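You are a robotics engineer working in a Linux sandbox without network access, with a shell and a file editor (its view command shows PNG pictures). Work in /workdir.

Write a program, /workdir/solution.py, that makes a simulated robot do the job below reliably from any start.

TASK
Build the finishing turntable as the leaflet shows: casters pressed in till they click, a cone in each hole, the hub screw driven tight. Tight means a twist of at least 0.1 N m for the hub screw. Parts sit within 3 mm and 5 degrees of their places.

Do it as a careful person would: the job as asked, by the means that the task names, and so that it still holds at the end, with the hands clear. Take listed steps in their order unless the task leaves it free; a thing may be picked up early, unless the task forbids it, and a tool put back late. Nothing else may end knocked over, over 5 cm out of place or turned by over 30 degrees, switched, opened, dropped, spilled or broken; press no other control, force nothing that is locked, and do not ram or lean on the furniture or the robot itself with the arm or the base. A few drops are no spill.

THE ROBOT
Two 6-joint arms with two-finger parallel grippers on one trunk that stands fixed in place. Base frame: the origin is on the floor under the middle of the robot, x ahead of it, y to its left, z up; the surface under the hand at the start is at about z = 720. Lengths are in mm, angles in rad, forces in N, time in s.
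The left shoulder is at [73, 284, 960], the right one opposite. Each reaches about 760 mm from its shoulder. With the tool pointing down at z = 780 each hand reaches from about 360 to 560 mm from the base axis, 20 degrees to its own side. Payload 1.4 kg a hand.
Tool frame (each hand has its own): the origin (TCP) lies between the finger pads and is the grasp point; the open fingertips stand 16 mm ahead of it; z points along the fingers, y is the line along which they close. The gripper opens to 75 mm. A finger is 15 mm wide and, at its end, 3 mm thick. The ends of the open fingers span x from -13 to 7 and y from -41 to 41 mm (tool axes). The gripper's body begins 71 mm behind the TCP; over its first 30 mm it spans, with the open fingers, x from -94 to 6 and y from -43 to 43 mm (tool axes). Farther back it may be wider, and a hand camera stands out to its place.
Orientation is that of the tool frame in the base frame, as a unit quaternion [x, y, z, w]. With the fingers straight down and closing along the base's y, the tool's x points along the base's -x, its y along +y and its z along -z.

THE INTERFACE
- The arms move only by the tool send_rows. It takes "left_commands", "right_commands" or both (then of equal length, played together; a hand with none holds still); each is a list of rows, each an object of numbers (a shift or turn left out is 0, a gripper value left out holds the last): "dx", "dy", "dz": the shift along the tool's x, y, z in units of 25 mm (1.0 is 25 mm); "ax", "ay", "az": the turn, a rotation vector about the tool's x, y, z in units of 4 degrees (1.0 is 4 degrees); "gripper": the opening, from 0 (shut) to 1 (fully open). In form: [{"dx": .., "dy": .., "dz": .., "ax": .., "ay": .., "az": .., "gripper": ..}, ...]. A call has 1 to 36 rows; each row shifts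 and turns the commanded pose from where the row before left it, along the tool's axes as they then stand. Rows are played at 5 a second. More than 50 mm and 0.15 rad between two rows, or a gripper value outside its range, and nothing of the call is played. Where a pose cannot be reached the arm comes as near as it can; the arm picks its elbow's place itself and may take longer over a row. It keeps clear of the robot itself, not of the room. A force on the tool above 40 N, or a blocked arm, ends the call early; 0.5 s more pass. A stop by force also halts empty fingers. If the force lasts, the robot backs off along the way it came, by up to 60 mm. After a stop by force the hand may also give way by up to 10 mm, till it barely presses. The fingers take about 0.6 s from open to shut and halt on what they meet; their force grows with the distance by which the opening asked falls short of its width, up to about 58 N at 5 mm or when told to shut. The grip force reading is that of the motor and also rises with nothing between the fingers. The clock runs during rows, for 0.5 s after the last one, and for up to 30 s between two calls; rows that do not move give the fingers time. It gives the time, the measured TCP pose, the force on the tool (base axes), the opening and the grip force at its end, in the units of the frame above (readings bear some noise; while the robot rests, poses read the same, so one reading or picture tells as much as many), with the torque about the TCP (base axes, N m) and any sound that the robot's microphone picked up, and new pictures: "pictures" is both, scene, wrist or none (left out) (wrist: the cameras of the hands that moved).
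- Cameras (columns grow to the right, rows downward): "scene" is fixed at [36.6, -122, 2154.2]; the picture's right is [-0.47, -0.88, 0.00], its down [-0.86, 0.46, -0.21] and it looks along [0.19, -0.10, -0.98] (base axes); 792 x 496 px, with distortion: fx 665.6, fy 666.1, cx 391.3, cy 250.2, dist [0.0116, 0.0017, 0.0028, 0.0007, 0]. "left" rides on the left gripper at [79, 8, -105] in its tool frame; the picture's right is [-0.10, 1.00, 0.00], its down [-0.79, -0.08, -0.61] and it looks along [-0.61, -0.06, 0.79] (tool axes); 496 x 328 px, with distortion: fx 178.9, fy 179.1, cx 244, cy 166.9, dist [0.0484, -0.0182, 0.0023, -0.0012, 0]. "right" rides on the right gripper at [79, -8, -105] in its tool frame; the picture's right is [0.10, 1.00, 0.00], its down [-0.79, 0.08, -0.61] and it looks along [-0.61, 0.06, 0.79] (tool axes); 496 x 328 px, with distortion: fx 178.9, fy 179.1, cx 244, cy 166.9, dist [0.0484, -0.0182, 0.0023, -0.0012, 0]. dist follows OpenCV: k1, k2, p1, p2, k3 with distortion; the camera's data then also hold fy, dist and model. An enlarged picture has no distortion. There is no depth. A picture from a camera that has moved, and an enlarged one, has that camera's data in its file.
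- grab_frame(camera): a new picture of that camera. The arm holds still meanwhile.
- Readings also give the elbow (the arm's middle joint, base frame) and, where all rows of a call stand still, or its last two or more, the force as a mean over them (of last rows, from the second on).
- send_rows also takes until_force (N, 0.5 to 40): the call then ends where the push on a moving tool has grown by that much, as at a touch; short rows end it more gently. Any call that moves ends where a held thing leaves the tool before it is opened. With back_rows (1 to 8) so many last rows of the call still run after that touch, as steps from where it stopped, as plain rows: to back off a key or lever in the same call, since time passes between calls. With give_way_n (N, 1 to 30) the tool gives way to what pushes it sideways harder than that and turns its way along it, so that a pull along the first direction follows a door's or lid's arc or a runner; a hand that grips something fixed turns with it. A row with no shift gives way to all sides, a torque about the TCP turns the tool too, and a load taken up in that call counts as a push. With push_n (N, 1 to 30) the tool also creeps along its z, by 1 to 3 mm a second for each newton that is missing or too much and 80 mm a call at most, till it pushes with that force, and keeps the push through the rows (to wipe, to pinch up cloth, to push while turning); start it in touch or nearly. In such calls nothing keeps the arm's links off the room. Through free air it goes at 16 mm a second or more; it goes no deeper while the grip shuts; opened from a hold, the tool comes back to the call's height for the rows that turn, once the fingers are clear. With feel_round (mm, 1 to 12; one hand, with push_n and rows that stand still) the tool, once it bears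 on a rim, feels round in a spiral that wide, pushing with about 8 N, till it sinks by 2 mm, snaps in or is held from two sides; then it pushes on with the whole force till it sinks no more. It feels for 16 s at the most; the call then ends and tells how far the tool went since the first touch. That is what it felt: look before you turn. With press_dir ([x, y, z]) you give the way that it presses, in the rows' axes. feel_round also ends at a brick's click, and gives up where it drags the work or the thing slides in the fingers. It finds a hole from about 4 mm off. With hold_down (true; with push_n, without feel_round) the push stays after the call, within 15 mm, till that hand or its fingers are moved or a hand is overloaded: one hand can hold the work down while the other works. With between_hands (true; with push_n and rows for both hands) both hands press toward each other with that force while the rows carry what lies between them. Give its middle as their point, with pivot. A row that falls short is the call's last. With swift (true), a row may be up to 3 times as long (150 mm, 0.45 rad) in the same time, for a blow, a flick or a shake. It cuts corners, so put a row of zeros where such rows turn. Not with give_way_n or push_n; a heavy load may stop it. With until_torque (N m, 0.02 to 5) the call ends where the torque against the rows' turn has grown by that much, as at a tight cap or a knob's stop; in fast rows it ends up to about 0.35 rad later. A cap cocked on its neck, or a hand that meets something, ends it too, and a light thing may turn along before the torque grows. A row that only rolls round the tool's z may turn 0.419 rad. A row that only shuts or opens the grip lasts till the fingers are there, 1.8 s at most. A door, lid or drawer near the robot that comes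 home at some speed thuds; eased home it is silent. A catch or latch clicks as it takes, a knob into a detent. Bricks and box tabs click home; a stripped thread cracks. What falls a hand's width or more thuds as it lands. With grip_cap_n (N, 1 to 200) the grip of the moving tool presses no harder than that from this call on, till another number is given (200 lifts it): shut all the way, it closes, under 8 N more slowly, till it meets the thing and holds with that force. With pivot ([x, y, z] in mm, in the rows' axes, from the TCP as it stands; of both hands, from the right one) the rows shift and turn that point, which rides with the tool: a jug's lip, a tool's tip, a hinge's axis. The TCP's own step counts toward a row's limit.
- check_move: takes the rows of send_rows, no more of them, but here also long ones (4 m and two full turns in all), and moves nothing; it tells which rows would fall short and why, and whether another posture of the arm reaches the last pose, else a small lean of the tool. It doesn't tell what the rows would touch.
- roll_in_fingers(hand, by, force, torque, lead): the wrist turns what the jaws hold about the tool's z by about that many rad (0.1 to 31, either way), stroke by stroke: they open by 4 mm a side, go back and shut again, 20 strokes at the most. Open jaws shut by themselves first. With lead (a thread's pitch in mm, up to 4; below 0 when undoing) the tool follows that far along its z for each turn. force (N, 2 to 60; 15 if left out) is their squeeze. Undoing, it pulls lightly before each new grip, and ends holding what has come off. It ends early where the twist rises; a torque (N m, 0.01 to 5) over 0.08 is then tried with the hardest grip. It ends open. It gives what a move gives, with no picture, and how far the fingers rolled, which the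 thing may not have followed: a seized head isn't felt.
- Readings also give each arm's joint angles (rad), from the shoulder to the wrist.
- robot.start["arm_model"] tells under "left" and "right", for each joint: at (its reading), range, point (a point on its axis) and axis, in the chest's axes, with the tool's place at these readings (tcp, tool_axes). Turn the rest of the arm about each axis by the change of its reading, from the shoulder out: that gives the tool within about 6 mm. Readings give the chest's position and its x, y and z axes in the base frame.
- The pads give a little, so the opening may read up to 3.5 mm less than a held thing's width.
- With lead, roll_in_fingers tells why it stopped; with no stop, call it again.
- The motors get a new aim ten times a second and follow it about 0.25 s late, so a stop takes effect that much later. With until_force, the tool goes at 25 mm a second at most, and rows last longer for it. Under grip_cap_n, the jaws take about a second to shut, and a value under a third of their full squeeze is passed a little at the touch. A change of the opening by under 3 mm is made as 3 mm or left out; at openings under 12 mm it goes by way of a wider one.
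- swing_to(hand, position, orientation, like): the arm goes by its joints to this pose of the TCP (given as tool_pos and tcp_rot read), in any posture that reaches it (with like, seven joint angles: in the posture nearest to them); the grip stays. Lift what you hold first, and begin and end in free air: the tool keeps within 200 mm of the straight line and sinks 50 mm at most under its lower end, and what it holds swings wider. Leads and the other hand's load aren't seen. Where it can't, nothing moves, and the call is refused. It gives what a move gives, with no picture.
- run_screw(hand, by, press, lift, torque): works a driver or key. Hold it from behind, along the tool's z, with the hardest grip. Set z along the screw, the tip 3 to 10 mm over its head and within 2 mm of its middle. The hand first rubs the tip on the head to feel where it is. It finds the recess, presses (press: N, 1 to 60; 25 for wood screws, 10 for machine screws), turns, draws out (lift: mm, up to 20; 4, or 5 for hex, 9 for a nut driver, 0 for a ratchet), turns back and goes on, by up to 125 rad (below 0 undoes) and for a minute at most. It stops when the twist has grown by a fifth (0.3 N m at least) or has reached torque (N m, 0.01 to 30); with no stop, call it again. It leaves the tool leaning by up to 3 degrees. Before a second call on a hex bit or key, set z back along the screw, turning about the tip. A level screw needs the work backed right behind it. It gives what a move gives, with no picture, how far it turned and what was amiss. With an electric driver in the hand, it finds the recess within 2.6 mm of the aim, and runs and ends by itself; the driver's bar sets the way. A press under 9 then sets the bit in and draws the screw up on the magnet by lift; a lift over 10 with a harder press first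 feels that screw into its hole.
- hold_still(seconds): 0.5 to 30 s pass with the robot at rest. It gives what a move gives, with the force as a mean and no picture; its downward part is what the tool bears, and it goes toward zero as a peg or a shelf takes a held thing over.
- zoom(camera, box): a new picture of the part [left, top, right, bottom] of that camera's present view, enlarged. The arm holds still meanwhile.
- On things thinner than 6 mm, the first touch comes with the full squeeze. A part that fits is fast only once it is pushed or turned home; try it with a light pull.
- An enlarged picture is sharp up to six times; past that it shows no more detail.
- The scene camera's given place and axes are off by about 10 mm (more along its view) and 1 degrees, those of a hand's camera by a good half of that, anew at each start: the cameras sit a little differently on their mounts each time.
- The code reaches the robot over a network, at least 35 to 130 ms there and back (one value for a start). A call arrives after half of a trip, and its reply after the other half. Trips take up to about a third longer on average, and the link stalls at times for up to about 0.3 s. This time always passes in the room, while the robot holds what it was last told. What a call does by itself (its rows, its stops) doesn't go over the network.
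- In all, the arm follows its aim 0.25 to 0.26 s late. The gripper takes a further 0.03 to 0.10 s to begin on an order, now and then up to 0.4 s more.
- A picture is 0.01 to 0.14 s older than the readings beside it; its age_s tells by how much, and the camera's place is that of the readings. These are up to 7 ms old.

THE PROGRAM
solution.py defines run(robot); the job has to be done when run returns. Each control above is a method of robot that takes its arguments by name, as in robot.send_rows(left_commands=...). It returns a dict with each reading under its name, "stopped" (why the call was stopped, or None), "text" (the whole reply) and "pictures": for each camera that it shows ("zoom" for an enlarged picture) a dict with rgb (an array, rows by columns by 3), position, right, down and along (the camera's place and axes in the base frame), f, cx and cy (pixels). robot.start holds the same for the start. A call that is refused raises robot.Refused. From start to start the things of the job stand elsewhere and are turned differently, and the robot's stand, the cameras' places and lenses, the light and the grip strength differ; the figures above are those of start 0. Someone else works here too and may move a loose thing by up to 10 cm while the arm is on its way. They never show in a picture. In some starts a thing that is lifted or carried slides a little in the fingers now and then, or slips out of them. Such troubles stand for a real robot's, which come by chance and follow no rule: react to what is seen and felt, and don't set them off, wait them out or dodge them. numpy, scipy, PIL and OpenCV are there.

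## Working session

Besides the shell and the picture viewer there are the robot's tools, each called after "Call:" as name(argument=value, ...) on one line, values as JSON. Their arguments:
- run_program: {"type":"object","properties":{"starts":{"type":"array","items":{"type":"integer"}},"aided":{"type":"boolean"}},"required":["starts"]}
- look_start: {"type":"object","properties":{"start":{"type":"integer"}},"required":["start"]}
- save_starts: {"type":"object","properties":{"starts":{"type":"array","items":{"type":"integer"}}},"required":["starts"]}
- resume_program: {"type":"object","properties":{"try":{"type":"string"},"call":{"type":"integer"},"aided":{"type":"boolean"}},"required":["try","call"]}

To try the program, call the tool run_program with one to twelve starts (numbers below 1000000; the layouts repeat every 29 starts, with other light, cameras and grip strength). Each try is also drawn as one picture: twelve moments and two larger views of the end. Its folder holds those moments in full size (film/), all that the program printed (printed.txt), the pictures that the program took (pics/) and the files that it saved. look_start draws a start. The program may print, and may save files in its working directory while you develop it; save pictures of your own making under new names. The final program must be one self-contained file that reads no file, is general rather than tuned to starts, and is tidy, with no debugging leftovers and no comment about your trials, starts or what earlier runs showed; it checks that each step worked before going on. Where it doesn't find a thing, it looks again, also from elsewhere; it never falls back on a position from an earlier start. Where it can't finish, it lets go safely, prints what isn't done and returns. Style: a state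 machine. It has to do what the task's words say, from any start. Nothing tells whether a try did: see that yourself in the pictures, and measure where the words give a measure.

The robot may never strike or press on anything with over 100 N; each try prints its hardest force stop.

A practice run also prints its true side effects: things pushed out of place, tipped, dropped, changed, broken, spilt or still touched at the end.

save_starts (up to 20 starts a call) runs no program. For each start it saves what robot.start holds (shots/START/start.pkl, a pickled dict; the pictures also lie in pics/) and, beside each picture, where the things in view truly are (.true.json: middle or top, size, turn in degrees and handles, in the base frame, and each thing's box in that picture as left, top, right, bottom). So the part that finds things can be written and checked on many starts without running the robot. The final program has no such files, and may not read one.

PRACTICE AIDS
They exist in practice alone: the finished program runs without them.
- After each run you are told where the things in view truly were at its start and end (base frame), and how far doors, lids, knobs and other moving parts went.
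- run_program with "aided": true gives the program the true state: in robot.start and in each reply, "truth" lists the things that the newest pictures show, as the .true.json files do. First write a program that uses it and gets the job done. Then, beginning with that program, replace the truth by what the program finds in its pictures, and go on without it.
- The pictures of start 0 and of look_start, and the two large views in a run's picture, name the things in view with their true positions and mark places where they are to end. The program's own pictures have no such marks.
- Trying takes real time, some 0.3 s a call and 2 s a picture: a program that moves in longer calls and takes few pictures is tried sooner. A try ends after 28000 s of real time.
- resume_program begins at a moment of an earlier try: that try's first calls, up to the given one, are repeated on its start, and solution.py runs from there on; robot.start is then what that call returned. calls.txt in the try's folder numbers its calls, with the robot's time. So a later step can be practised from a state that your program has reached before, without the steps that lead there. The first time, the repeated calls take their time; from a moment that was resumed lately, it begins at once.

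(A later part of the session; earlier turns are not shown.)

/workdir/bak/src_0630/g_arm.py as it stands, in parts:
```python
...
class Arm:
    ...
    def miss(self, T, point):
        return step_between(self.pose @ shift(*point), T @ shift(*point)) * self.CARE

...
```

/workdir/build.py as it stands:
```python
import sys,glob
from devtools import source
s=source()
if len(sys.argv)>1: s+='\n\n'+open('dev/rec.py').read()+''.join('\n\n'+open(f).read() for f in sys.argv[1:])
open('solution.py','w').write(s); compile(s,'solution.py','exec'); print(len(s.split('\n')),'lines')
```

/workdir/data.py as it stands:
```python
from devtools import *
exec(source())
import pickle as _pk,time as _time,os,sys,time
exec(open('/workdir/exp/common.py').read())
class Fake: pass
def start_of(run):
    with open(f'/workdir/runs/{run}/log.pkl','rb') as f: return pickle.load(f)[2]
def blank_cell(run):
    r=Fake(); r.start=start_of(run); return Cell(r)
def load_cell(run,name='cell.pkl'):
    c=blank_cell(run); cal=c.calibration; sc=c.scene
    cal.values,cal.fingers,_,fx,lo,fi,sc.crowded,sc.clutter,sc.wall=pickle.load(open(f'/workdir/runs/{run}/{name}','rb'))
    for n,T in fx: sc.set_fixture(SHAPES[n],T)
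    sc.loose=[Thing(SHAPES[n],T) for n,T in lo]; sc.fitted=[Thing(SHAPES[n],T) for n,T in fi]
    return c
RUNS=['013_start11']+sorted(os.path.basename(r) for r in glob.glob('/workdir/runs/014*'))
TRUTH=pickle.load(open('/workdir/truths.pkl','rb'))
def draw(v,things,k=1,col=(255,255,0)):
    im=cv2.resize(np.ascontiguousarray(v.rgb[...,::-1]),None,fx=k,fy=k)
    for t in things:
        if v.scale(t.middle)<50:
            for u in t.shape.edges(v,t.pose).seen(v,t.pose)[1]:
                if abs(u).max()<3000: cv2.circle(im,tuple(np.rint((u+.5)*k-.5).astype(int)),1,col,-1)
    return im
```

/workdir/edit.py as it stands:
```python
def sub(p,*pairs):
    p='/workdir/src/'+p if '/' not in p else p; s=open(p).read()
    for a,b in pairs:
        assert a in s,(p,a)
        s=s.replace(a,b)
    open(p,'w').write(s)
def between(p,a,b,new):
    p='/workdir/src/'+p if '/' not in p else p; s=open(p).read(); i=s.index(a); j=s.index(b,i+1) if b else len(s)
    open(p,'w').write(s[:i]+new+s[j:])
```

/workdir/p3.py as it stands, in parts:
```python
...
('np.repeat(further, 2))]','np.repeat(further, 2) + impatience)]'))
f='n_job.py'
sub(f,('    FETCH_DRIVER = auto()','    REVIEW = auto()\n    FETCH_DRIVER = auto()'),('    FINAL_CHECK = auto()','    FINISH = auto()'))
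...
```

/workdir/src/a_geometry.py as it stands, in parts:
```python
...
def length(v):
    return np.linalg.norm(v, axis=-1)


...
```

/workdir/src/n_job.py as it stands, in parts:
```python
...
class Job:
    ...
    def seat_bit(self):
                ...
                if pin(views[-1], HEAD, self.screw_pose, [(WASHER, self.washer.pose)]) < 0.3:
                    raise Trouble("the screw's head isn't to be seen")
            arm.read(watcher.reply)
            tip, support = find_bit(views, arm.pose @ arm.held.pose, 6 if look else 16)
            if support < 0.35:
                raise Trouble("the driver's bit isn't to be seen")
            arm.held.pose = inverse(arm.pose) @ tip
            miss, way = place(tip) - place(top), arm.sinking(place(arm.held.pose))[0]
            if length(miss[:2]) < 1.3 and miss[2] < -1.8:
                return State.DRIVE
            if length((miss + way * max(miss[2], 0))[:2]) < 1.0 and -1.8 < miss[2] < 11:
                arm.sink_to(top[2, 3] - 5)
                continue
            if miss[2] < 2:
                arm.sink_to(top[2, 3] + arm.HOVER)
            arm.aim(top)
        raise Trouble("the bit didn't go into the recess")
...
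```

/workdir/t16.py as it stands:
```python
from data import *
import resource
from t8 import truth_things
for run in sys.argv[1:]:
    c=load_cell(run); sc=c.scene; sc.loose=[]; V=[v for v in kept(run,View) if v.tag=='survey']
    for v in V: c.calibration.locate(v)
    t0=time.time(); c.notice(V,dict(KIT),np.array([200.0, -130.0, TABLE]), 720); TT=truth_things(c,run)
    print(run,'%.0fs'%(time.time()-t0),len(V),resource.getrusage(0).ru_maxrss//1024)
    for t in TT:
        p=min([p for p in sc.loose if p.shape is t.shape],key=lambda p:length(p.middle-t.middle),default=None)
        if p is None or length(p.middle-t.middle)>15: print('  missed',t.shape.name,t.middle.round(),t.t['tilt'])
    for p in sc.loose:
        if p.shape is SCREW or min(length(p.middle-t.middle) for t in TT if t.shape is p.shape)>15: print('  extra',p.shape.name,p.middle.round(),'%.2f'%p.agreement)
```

```bash
cd /workdir && python - <<'EOF'
from edit import *
sub('n_job.py',("if length(miss[:2]) < 1.3 and miss[2] < -1.8:","if miss[2] < -1.8 and length(miss[:2]) < 0.6 - 0.4 * miss[2]:"))
EOF
free -m; (timeout 280 python t16.py 014_start0 014_start2 014_start17 014_start9 2>&1 | tail -20) & (timeout 280 python t16.py 014_start25 014_start4 014_start26 013_start11 2>&1 | tail -20); wait
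```

```text
               total        used        free      shared  buff/cache   available
Mem:            3987         377        3318          13         535        3610
Swap:              0           0           0
014_start25 34s 32 237
  extra screw [ 292. -267.  724.] 1.44
014_start4 36s 32 292
  extra screw [498.  15. 724.] 1.63
014_start26 23s 32 303
  extra screw [278. 115. 723.] 1.53
013_start11 35s 32 303
  extra screw [314.  14. 724.] 0.85
014_start0 29s 32 238
  extra screw [ 359. -162.  724.] 1.34
014_start2 35s 32 287
  extra screw [334.  89. 724.] 1.11
014_start17 48s 32 288
  missed cone [ 424. -693.  743.] 0
  extra cone [ 426. -702.  731.] 0.78
  extra screw [ 565. -378.  725.] 1.66
014_start9 36s 32 293
  extra screw [390.  35. 744.] 0.76
```

```bash
cd /workdir && python build.py dev/job.py && cp -r src bak/src_030 && (nohup nice -n 19 sh -c 'for r in 014_start17 014_start18 014_start22 014_start26 014_start4 014_start14 014_start25 014_start2 014_start9 013_start11 029_start3 029_start5; do timeout 900 python mock.py $r; done' > mock.log 2>&1 &)
```

```text
3047 lines
```

Call:
run_program(starts=[0,2,9,25,11,6,7,10,13,19,21], aided=true)

```text
start 0: the program ran to its end; ended at 1715 s after 1242 calls; force stops 0; side effects: tt cone1 is still touched; picture: runs/030_start0/film.png
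truly, at the start (base frame, mm): turntable base middle [307.0, -278.0, 753.0], turned -97.0 degrees; bronze sleeve middle [296.0, -105.0, 743.0], turned -159.0 degrees; turntable platter middle [468.0, 76.0, 734.0], turned 76.0 degrees; hub washer middle [234.0, -39.0, 724.0], turned 177.0 degrees; painting cone middle [497.0, -128.0, 743.0], turned -64.0 degrees; painting cone middle [590.0, -493.0, 730.0], turned 121.0 degrees; painting cone middle [595.0, -528.0, 743.0], turned 140.0 degrees; painting cone middle [568.0, -197.0, 743.0], turned 105.0 degrees; painting cone middle [507.0, -596.0, 743.0], turned 40.0 degrees; painting cone middle [340.0, -625.0, 743.0], turned 41.0 degrees; ball caster middle [307.0, -571.0, 732.0], turned -16.0 degrees; ball caster middle [412.0, -153.0, 732.0], turned 96.0 degrees; ball caster middle [458.0, -255.0, 732.0], turned 107.0 degrees; ball caster middle [445.0, -327.0, 732.0], turned 103.0 degrees; ball caster middle [499.0, -281.0, 732.0], turned 5.0 degrees; ball caster middle [227.0, -523.0, 732.0], turned -143.0 degrees
truly, at the end (base frame, mm): turntable base middle [305.0, -279.0, 753.0], turned -97.0 degrees; bronze sleeve middle [305.0, -278.0, 764.0], turned 173.0 degrees; turntable platter middle [304.0, -278.0, 769.0], turned 100.0 degrees; hub washer middle [234.0, -39.0, 724.0], turned 177.0 degrees; painting cone middle [316.0, -347.0, 782.0], turned -143.0 degrees; painting cone middle [259.0, -325.0, 794.0], turned 131.0 degrees; painting cone middle [459.0, -3.0, 730.0], turned 12.0 degrees; painting cone middle [370.0, -301.0, 782.0], turned 102.0 degrees; painting cone middle [358.0, -233.0, 782.0], turned 107.0 degrees; painting cone middle [293.0, -209.0, 782.0], turned 119.0 degrees; ball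 caster middle [313.0, -215.0, 743.0], turned 57.0 degrees; ball caster middle [356.0, -317.0, 743.0], turned 69.0 degrees; ball caster middle [246.0, -304.0, 743.0], turned 167.0 degrees; ball caster middle [298.0, -342.0, 743.0], turned 63.0 degrees; ball caster middle [254.0, -240.0, 743.0], turned 66.0 degrees; hub screw middle [360.0, -157.0, 724.0], turned -73.0 degrees

start 2: the program ran to its end; ended at 1557 s after 1029 calls; force stops 0; side effects: none; picture: runs/030_start2/film.png
truly, at the start (base frame, mm): turntable base middle [455.0, 69.0, 753.0], turned -91.0 degrees; bronze sleeve middle [337.0, 405.0, 729.0], turned -70.0 degrees; turntable platter middle [505.0, 361.0, 734.0], turned 43.0 degrees; hub washer middle [282.0, 163.0, 724.0], turned 170.0 degrees; painting cone middle [603.0, 4.0, 743.0], turned -29.0 degrees; painting cone middle [299.0, -59.0, 743.0], turned 72.0 degrees; painting cone middle [238.0, -130.0, 743.0], turned 19.0 degrees; painting cone middle [493.0, -52.0, 743.0], turned 25.0 degrees; painting cone middle [595.0, 166.0, 743.0], turned 93.0 degrees; painting cone middle [520.0, -292.0, 743.0], turned 166.0 degrees; ball caster middle [350.0, -354.0, 732.0], turned -135.0 degrees; ball caster middle [392.0, -78.0, 732.0], turned 44.0 degrees; ball caster middle [608.0, -196.0, 732.0], turned -18.0 degrees; ball caster middle [668.0, -162.0, 732.0], turned -30.0 degrees; ball caster middle [293.0, 85.0, 732.0], turned -100.0 degrees; ball caster middle [228.0, -42.0, 732.0], turned 110.0 degrees
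truly, at the end (base frame, mm): turntable base middle [418.0, 91.0, 757.0], turned -95.0 degrees; bronze sleeve middle [419.0, 91.0, 768.0], turned -137.0 degrees; turntable platter middle [505.0, 361.0, 734.0], turned 43.0 degrees; hub washer middle [282.0, 163.0, 724.0], turned 170.0 degrees; painting cone middle [603.0, 4.0, 743.0], turned -29.0 degrees; painting cone middle [299.0, -59.0, 743.0], turned 72.0 degrees; painting cone middle [238.0, -130.0, 743.0], turned 19.0 degrees; painting cone middle [493.0, -52.0, 743.0], turned 25.0 degrees; painting cone middle [595.0, 166.0, 743.0], turned 93.0 degrees; painting cone middle [520.0, -292.0, 743.0], turned 166.0 degrees; ball caster middle [422.0, 155.0, 747.0], turned -79.0 degrees; ball caster middle [359.0, 64.0, 749.0], turned 59.0 degrees; ball caster middle [475.0, 119.0, 744.0], turned -15.0 degrees; ball caster middle [365.0, 128.0, 749.0], turned -58.0 degrees; ball caster middle [412.0, 28.0, 747.0], turned -63.0 degrees; ball caster middle [470.0, 55.0, 744.0], turned 60.0 degrees

start 9: the program ran to its end; ended at 973 s after 644 calls; force stops 0; side effects: tt caster0 on the floor; picture: runs/030_start9/film.png
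truly, at the start (base frame, mm): turntable base middle [541.0, -92.0, 753.0], turned -101.0 degrees; bronze sleeve middle [412.0, 231.0, 743.0], turned 57.0 degrees; turntable platter middle [556.0, 165.0, 734.0], turned -86.0 degrees; hub washer middle [373.0, -76.0, 724.0], turned 78.0 degrees; painting cone middle [533.0, -212.0, 730.0], turned 151.0 degrees; painting cone middle [331.0, -332.0, 743.0], turned -64.0 degrees; painting cone middle [333.0, -223.0, 743.0], turned 178.0 degrees; painting cone middle [604.0, -497.0, 730.0], turned -15.0 degrees; painting cone middle [597.0, -250.0, 743.0], turned 121.0 degrees; painting cone middle [399.0, -208.0, 743.0], turned 42.0 degrees; ball caster middle [341.0, -278.0, 731.0], turned 105.0 degrees; ball caster middle [494.0, -331.0, 732.0], turned -40.0 degrees; ball caster middle [437.0, -490.0, 732.0], turned -170.0 degrees; ball caster middle [367.0, -128.0, 732.0], turned -153.0 degrees; ball caster middle [482.0, -261.0, 732.0], turned -141.0 degrees; ball caster middle [482.0, -418.0, 732.0], turned -167.0 degrees
truly, at the end (base frame, mm): turntable base middle [541.0, -92.0, 753.0], turned -101.0 degrees; bronze sleeve middle [412.0, 231.0, 743.0], turned 57.0 degrees; turntable platter middle [556.0, 165.0, 734.0], turned -86.0 degrees; hub washer middle [373.0, -76.0, 724.0], turned 78.0 degrees; painting cone middle [533.0, -212.0, 730.0], turned 151.0 degrees; painting cone middle [331.0, -332.0, 743.0], turned -64.0 degrees; painting cone middle [333.0, -223.0, 743.0], turned 178.0 degrees; painting cone middle [604.0, -497.0, 730.0], turned -15.0 degrees; painting cone middle [597.0, -250.0, 743.0], turned 121.0 degrees; painting cone middle [399.0, -208.0, 743.0], turned 42.0 degrees; ball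 caster middle [529.0, -155.0, 743.0], turned -16.0 degrees; ball caster middle [554.0, -29.0, 743.0], turned -112.0 degrees; ball caster middle [589.0, -134.0, 743.0], turned -153.0 degrees; ball caster middle [493.0, -50.0, 743.0], turned -173.0 degrees; ball caster middle [602.0, -71.0, 743.0], turned -141.0 degrees; hub screw middle [387.0, 37.0, 740.0], turned -90.0 degrees

start 25: the program ran to its end; ended at 1634 s after 892 calls; force stops 0; side effects: none; picture: runs/030_start25/film.png
truly, at the start (base frame, mm): turntable base middle [425.0, -241.0, 753.0], turned 179.0 degrees; bronze sleeve middle [289.0, -134.0, 743.0], turned -158.0 degrees; turntable platter middle [500.0, 38.0, 734.0], turned -128.0 degrees; hub washer middle [230.0, 24.0, 724.0], turned 45.0 degrees; painting cone middle [418.0, -615.0, 743.0], turned 113.0 degrees; painting cone middle [347.0, -600.0, 743.0], turned -30.0 degrees; painting cone middle [666.0, -548.0, 743.0], turned -45.0 degrees; painting cone middle [248.0, -245.0, 743.0], turned 15.0 degrees; painting cone middle [384.0, -456.0, 743.0], turned -88.0 degrees; painting cone middle [503.0, -343.0, 739.0], turned 166.0 degrees; ball caster middle [464.0, -619.0, 732.0], turned 9.0 degrees; ball caster middle [232.0, -421.0, 732.0], turned 162.0 degrees; ball caster middle [564.0, -636.0, 732.0], turned -68.0 degrees; ball caster middle [417.0, -565.0, 732.0], turned -84.0 degrees; ball caster middle [599.0, -309.0, 732.0], turned -101.0 degrees; ball caster middle [298.0, -323.0, 732.0], turned -63.0 degrees
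truly, at the end (base frame, mm): turntable base middle [425.0, -242.0, 753.0], turned 179.0 degrees; bronze sleeve middle [424.0, -241.0, 764.0], turned 164.0 degrees; turntable platter middle [425.0, -241.0, 769.0], turned -163.0 degrees; hub washer middle [424.0, -242.0, 788.0], turned 92.0 degrees; painting cone middle [408.0, -309.0, 782.0], turned 146.0 degrees; painting cone middle [475.0, -289.0, 782.0], turned 16.0 degrees; painting cone middle [492.0, -221.0, 782.0], turned -14.0 degrees; painting cone middle [373.0, -193.0, 782.0], turned -47.0 degrees; painting cone middle [440.0, -173.0, 782.0], turned -60.0 degrees; painting cone middle [358.0, -261.0, 782.0], turned 131.0 degrees; ball caster middle [361.0, -240.0, 743.0], turned 67.0 degrees; ball caster middle [488.0, -243.0, 743.0], turned -46.0 degrees; ball caster middle [455.0, -298.0, 743.0], turned -44.0 degrees; ball caster middle [391.0, -296.0, 743.0], turned -34.0 degrees; ball caster middle [458.0, -187.0, 743.0], turned -15.0 degrees; hub screw middle [291.0, -269.0, 724.0], turned 177.0 degrees

start 11: the program ran to its end; ended at 2047 s after 1162 calls; force stops 0; side effects: tt tool power is still touched; picture: runs/030_start11/film.png
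truly, at the start (base frame, mm): turntable base middle [518.0, 102.0, 753.0], turned -179.0 degrees; bronze sleeve middle [250.0, 181.0, 743.0], turned -91.0 degrees; turntable platter middle [438.0, 353.0, 734.0], turned -50.0 degrees; hub washer middle [254.0, 380.0, 735.0], turned -127.0 degrees; painting cone middle [307.0, 84.0, 743.0], turned -165.0 degrees; painting cone middle [390.0, 113.0, 743.0], turned 27.0 degrees; painting cone middle [381.0, -5.0, 743.0], turned -177.0 degrees; painting cone middle [406.0, -326.0, 743.0], turned 118.0 degrees; painting cone middle [492.0, -261.0, 743.0], turned -24.0 degrees; painting cone middle [396.0, -144.0, 743.0], turned -22.0 degrees; ball caster middle [438.0, -33.0, 732.0], turned -40.0 degrees; ball caster middle [343.0, -289.0, 732.0], turned -66.0 degrees; ball caster middle [363.0, 181.0, 732.0], turned -22.0 degrees; ball caster middle [241.0, 37.0, 732.0], turned -123.0 degrees; ball caster middle [571.0, -247.0, 732.0], turned -123.0 degrees; ball caster middle [247.0, -297.0, 732.0], turned 132.0 degrees
truly, at the end (base frame, mm): turntable base middle [517.0, 102.0, 753.0], turned -179.0 degrees; bronze sleeve middle [518.0, 102.0, 764.0], turned -134.0 degrees; turntable platter middle [518.0, 103.0, 769.0], turned -83.0 degrees; hub washer middle [518.0, 102.0, 788.0], turned 37.0 degrees; painting cone middle [509.0, 172.0, 782.0], turned -159.0 degrees; painting cone middle [461.0, 61.0, 782.0], turned -5.0 degrees; painting cone middle [582.0, 75.0, 782.0], turned -159.0 degrees; painting cone middle [453.0, 130.0, 782.0], turned 178.0 degrees; painting cone middle [526.0, 33.0, 782.0], turned -64.0 degrees; painting cone middle [574.0, 144.0, 782.0], turned 23.0 degrees; ball caster middle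 [548.0, 158.0, 743.0], turned -15.0 degrees; ball caster middle [484.0, 157.0, 743.0], turned -42.0 degrees; ball caster middle [581.0, 103.0, 743.0], turned -13.0 degrees; ball caster middle [550.0, 47.0, 743.0], turned 156.0 degrees; ball caster middle [487.0, 46.0, 743.0], turned -95.0 degrees; ball caster middle [453.0, 101.0, 743.0], turned 3.0 degrees

start 6: the program ran to its end; ended at 1850 s after 1032 calls; force stops 1, the hardest at 40 N; side effects: none; picture: runs/030_start6/film.png
truly, at the start (base frame, mm): turntable base middle [446.0, -155.0, 753.0], turned 102.0 degrees; bronze sleeve middle [312.0, 243.0, 743.0], turned 141.0 degrees; turntable platter middle [525.0, 75.0, 734.0], turned -105.0 degrees; hub washer middle [338.0, 158.0, 724.0], turned -127.0 degrees; painting cone middle [610.0, -101.0, 743.0], turned -88.0 degrees; painting cone middle [268.0, -525.0, 743.0], turned -99.0 degrees; painting cone middle [398.0, -307.0, 743.0], turned 108.0 degrees; painting cone middle [476.0, -543.0, 743.0], turned -171.0 degrees; painting cone middle [407.0, -515.0, 730.0], turned -128.0 degrees; painting cone middle [343.0, -303.0, 753.0], turned -141.0 degrees; ball caster middle [314.0, -478.0, 732.0], turned -52.0 degrees; ball caster middle [298.0, -104.0, 732.0], turned -67.0 degrees; ball caster middle [533.0, -522.0, 732.0], turned -38.0 degrees; ball caster middle [374.0, 9.0, 732.0], turned 159.0 degrees; ball caster middle [242.0, -338.0, 732.0], turned -64.0 degrees; ball caster middle [241.0, -229.0, 732.0], turned -129.0 degrees
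truly, at the end (base frame, mm): turntable base middle [446.0, -155.0, 753.0], turned 102.0 degrees; bronze sleeve middle [446.0, -155.0, 764.0], turned 86.0 degrees; turntable platter middle [446.0, -155.0, 769.0], turned -118.0 degrees; hub washer middle [446.0, -155.0, 788.0], turned -146.0 degrees; painting cone middle [413.0, -217.0, 782.0], turned -115.0 degrees; painting cone middle [409.0, -95.0, 782.0], turned -132.0 degrees; painting cone middle [516.0, -153.0, 782.0], turned 117.0 degrees; painting cone middle [479.0, -93.0, 782.0], turned -116.0 degrees; painting cone middle [376.0, -157.0, 782.0], turned 139.0 degrees; painting cone middle [483.0, -214.0, 782.0], turned -130.0 degrees; ball caster middle [507.0, -176.0, 743.0], turned 1.0 degrees; ball caster middle [433.0, -93.0, 743.0], turned -76.0 degrees; ball caster middle [385.0, -135.0, 743.0], turned 13.0 degrees; ball caster middle [398.0, -198.0, 743.0], turned 137.0 degrees; ball caster middle [494.0, -113.0, 743.0], turned 71.0 degrees; ball caster middle [459.0, -218.0, 743.0], turned -130.0 degrees

start 7: the program ran to its end; ended at 1709 s after 1014 calls; force stops 0; side effects: tt keeper is still touched; picture: runs/030_start7/film.png
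truly, at the start (base frame, mm): turntable base middle [489.0, -138.0, 753.0], turned 180.0 degrees; bronze sleeve middle [414.0, 199.0, 743.0], turned -32.0 degrees; turntable platter middle [596.0, 126.0, 734.0], turned 104.0 degrees; hub washer middle [330.0, 12.0, 724.0], turned 180.0 degrees; painting cone middle [341.0, -409.0, 743.0], turned 58.0 degrees; painting cone middle [510.0, -509.0, 743.0], turned -150.0 degrees; painting cone middle [454.0, -505.0, 743.0], turned -163.0 degrees; painting cone middle [689.0, -450.0, 743.0], turned -142.0 degrees; painting cone middle [365.0, -528.0, 743.0], turned 154.0 degrees; painting cone middle [637.0, -77.0, 743.0], turned 31.0 degrees; ball caster middle [455.0, -263.0, 732.0], turned 165.0 degrees; ball caster middle [509.0, -257.0, 732.0], turned 69.0 degrees; ball caster middle [634.0, -202.0, 732.0], turned 128.0 degrees; ball caster middle [448.0, 49.0, 732.0], turned 99.0 degrees; ball caster middle [496.0, -409.0, 732.0], turned 126.0 degrees; ball caster middle [373.0, -138.0, 732.0], turned -84.0 degrees
truly, at the end (base frame, mm): turntable base middle [488.0, -138.0, 753.0], turned 180.0 degrees; bronze sleeve middle [488.0, -138.0, 764.0], turned -62.0 degrees; turntable platter middle [488.0, -138.0, 769.0], turned 115.0 degrees; hub washer middle [304.0, -364.0, 1043.0], turned 148.0 degrees; painting cone middle [458.0, -75.0, 782.0], turned 90.0 degrees; painting cone middle [528.0, -81.0, 782.0], turned -101.0 degrees; painting cone middle [557.0, -144.0, 782.0], turned -20.0 degrees; painting cone middle [517.0, -202.0, 782.0], turned -78.0 degrees; painting cone middle [418.0, -131.0, 782.0], turned -148.0 degrees; painting cone middle [447.0, -195.0, 782.0], turned 90.0 degrees; ball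 caster middle [552.0, -138.0, 743.0], turned 138.0 degrees; ball caster middle [457.0, -82.0, 743.0], turned 108.0 degrees; ball caster middle [456.0, -193.0, 743.0], turned 62.0 degrees; ball caster middle [520.0, -193.0, 743.0], turned -150.0 degrees; ball caster middle [521.0, -82.0, 743.0], turned -79.0 degrees; hub screw middle [380.0, 201.0, 724.0], turned 108.0 degrees

start 10: the program ran to its end; ended at 1682 s after 975 calls; force stops 0; side effects: tt screw is still touched; picture: runs/030_start10/film.png
truly, at the start (base frame, mm): turntable base middle [497.0, -70.0, 753.0], turned -90.0 degrees; bronze sleeve middle [373.0, 255.0, 729.0], turned -20.0 degrees; turntable platter middle [528.0, 221.0, 734.0], turned 18.0 degrees; hub washer middle [356.0, 92.0, 742.0], turned 148.0 degrees; painting cone middle [613.0, 55.0, 743.0], turned 112.0 degrees; painting cone middle [512.0, -454.0, 743.0], turned 48.0 degrees; painting cone middle [626.0, -43.0, 743.0], turned -93.0 degrees; painting cone middle [434.0, -345.0, 743.0], turned 52.0 degrees; painting cone middle [428.0, -465.0, 743.0], turned -59.0 degrees; painting cone middle [374.0, -67.0, 743.0], turned 70.0 degrees; ball caster middle [288.0, -163.0, 732.0], turned -85.0 degrees; ball caster middle [664.0, -96.0, 732.0], turned 98.0 degrees; ball caster middle [326.0, -96.0, 732.0], turned -24.0 degrees; ball caster middle [353.0, -15.0, 732.0], turned 76.0 degrees; ball caster middle [352.0, -177.0, 732.0], turned -26.0 degrees; ball caster middle [492.0, -191.0, 732.0], turned -133.0 degrees
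truly, at the end (base frame, mm): turntable base middle [479.0, -54.0, 753.0], turned -92.0 degrees; bronze sleeve middle [479.0, -54.0, 764.0], turned -110.0 degrees; turntable platter middle [479.0, -54.0, 769.0], turned -20.0 degrees; hub washer middle [479.0, -54.0, 788.0], turned 122.0 degrees; painting cone middle [491.0, -123.0, 782.0], turned 103.0 degrees; painting cone middle [533.0, -9.0, 782.0], turned 85.0 degrees; painting cone middle [545.0, -78.0, 782.0], turned -124.0 degrees; painting cone middle [425.0, -99.0, 782.0], turned 89.0 degrees; painting cone middle [413.0, -30.0, 782.0], turned 11.0 degrees; painting cone middle [467.0, 15.0, 782.0], turned 102.0 degrees; ball caster middle [536.0, -23.0, 743.0], turned -121.0 degrees; ball caster middle [478.0, -118.0, 743.0], turned 106.0 degrees; ball caster middle [423.0, -84.0, 743.0], turned -18.0 degrees; ball caster middle [534.0, -87.0, 743.0], turned 53.0 degrees; ball caster middle [481.0, 10.0, 743.0], turned -14.0 degrees; ball caster middle [425.0, -20.0, 743.0], turned -128.0 degrees

start 13: the program ran to its end; ended at 1852 s after 1180 calls; force stops 0; side effects: none; picture: runs/030_start13/film.png
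truly, at the start (base frame, mm): turntable base middle [461.0, 88.0, 753.0], turned -97.0 degrees; bronze sleeve middle [430.0, 239.0, 743.0], turned 73.0 degrees; turntable platter middle [478.0, 383.0, 734.0], turned 99.0 degrees; hub washer middle [328.0, 138.0, 724.0], turned -77.0 degrees; painting cone middle [243.0, -191.0, 743.0], turned -33.0 degrees; painting cone middle [319.0, 41.0, 743.0], turned -171.0 degrees; painting cone middle [283.0, -279.0, 743.0], turned -130.0 degrees; painting cone middle [490.0, -24.0, 730.0], turned 177.0 degrees; painting cone middle [441.0, -292.0, 743.0], turned 22.0 degrees; painting cone middle [354.0, -37.0, 743.0], turned 93.0 degrees; ball caster middle [515.0, -313.0, 732.0], turned 101.0 degrees; ball caster middle [291.0, -35.0, 732.0], turned -116.0 degrees; ball caster middle [250.0, -91.0, 732.0], turned 62.0 degrees; ball caster middle [588.0, 47.0, 732.0], turned 16.0 degrees; ball caster middle [373.0, -269.0, 732.0], turned 48.0 degrees; ball caster middle [248.0, 79.0, 732.0], turned -54.0 degrees
truly, at the end (base frame, mm): turntable base middle [460.0, 88.0, 753.0], turned -97.0 degrees; bronze sleeve middle [460.0, 89.0, 764.0], turned 83.0 degrees; turntable platter middle [460.0, 89.0, 769.0], turned 61.0 degrees; hub washer middle [328.0, 138.0, 724.0], turned -77.0 degrees; painting cone middle [496.0, 29.0, 782.0], turned 105.0 degrees; painting cone middle [530.0, 90.0, 782.0], turned -150.0 degrees; painting cone middle [389.0, 88.0, 782.0], turned -136.0 degrees; painting cone middle [313.0, 545.0, 730.0], turned -105.0 degrees; painting cone middle [493.0, 151.0, 782.0], turned 58.0 degrees; painting cone middle [426.0, 28.0, 782.0], turned 133.0 degrees; ball caster middle [519.0, 113.0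, 743.0], turned 147.0 degrees; ball caster middle [453.0, 25.0, 743.0], turned 2.0 degrees; ball caster middle [512.0, 50.0, 743.0], turned 148.0 degrees; ball caster middle [409.0, 127.0, 743.0], turned -10.0 degrees; ball caster middle [468.0, 152.0, 743.0], turned 102.0 degrees; ball caster middle [402.0, 63.0, 743.0], turned -12.0 degrees

start 19: the program ran to its end; ended at 879 s after 666 calls; force stops 0; side effects: none; picture: runs/030_start19/film.png
truly, at the start (base frame, mm): turntable base middle [569.0, -163.0, 753.0], turned -90.0 degrees; bronze sleeve middle [359.0, -97.0, 743.0], turned -150.0 degrees; turntable platter middle [521.0, 116.0, 734.0], turned -26.0 degrees; hub washer middle [358.0, 159.0, 724.0], turned -118.0 degrees; painting cone middle [426.0, -567.0, 743.0], turned -142.0 degrees; painting cone middle [335.0, -261.0, 743.0], turned -37.0 degrees; painting cone middle [692.0, -460.0, 743.0], turned 20.0 degrees; painting cone middle [315.0, -546.0, 743.0], turned 59.0 degrees; painting cone middle [425.0, -475.0, 743.0], turned -94.0 degrees; painting cone middle [431.0, -378.0, 730.0], turned 156.0 degrees; ball caster middle [408.0, -299.0, 732.0], turned 55.0 degrees; ball caster middle [441.0, -160.0, 732.0], turned 71.0 degrees; ball caster middle [372.0, -151.0, 732.0], turned -67.0 degrees; ball caster middle [445.0, -246.0, 732.0], turned 85.0 degrees; ball caster middle [626.0, -561.0, 732.0], turned -114.0 degrees; ball caster middle [382.0, -201.0, 732.0], turned -140.0 degrees
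truly, at the end (base frame, mm): turntable base middle [569.0, -163.0, 753.0], turned -90.0 degrees; bronze sleeve middle [359.0, -97.0, 743.0], turned -150.0 degrees; turntable platter middle [521.0, 116.0, 734.0], turned -26.0 degrees; hub washer middle [358.0, 159.0, 724.0], turned -118.0 degrees; painting cone middle [426.0, -567.0, 743.0], turned -142.0 degrees; painting cone middle [335.0, -261.0, 743.0], turned -37.0 degrees; painting cone middle [692.0, -460.0, 743.0], turned 20.0 degrees; painting cone middle [315.0, -546.0, 743.0], turned 59.0 degrees; painting cone middle [425.0, -475.0, 743.0], turned -94.0 degrees; painting cone middle [431.0, -378.0, 730.0], turned 156.0 degrees; ball caster middle [624.0, -131.0, 743.0], turned 73.0 degrees; ball caster middle [513.0, -131.0, 743.0], turned 18.0 degrees; ball caster middle [569.0, -99.0, 743.0], turned -67.0 degrees; ball caster middle [624.0, -195.0, 743.0], turned 86.0 degrees; ball caster middle [706.0, -560.0, 732.0], turned -114.0 degrees; ball caster middle [568.0, -227.0, 743.0], turned -149.0 degrees

start 21: the program ran to its end; ended at 1161 s after 741 calls; force stops 0; side effects: none; picture: runs/030_start21/film.png
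truly, at the start (base frame, mm): turntable base middle [485.0, -77.0, 753.0], turned -87.0 degrees; bronze sleeve middle [390.0, 234.0, 729.0], turned 98.0 degrees; turntable platter middle [535.0, 165.0, 734.0], turned -43.0 degrees; hub washer middle [327.0, 276.0, 724.0], turned 168.0 degrees; painting cone middle [657.0, -346.0, 743.0], turned -129.0 degrees; painting cone middle [351.0, -71.0, 743.0], turned 163.0 degrees; painting cone middle [644.0, -79.0, 743.0], turned 50.0 degrees; painting cone middle [513.0, -467.0, 743.0], turned -72.0 degrees; painting cone middle [391.0, -436.0, 730.0], turned 114.0 degrees; painting cone middle [584.0, -409.0, 743.0], turned -22.0 degrees; ball caster middle [337.0, 23.0, 732.0], turned 146.0 degrees; ball caster middle [426.0, -459.0, 732.0], turned 46.0 degrees; ball caster middle [490.0, -197.0, 732.0], turned 54.0 degrees; ball caster middle [611.0, -28.0, 732.0], turned 97.0 degrees; ball caster middle [282.0, -326.0, 732.0], turned 167.0 degrees; ball caster middle [299.0, -147.0, 732.0], turned -127.0 degrees
truly, at the end (base frame, mm): turntable base middle [485.0, -77.0, 753.0], turned -87.0 degrees; bronze sleeve middle [390.0, 234.0, 729.0], turned 98.0 degrees; turntable platter middle [535.0, 165.0, 734.0], turned -43.0 degrees; hub washer middle [327.0, 276.0, 724.0], turned 168.0 degrees; painting cone middle [657.0, -346.0, 743.0], turned -129.0 degrees; painting cone middle [351.0, -71.0, 743.0], turned 163.0 degrees; painting cone middle [644.0, -79.0, 743.0], turned 50.0 degrees; painting cone middle [513.0, -467.0, 743.0], turned -72.0 degrees; painting cone middle [391.0, -436.0, 730.0], turned 114.0 degrees; painting cone middle [584.0, -409.0, 743.0], turned -22.0 degrees; ball caster middle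 [488.0, -141.0, 743.0], turned 111.0 degrees; ball caster middle [428.0, -47.0, 743.0], turned 103.0 degrees; ball caster middle [482.0, -13.0, 743.0], turned 26.0 degrees; ball caster middle [539.0, -42.0, 743.0], turned 119.0 degrees; ball caster middle [431.0, -111.0, 743.0], turned 171.0 degrees; ball caster middle [542.0, -106.0, 743.0], turned -37.0 degrees
```

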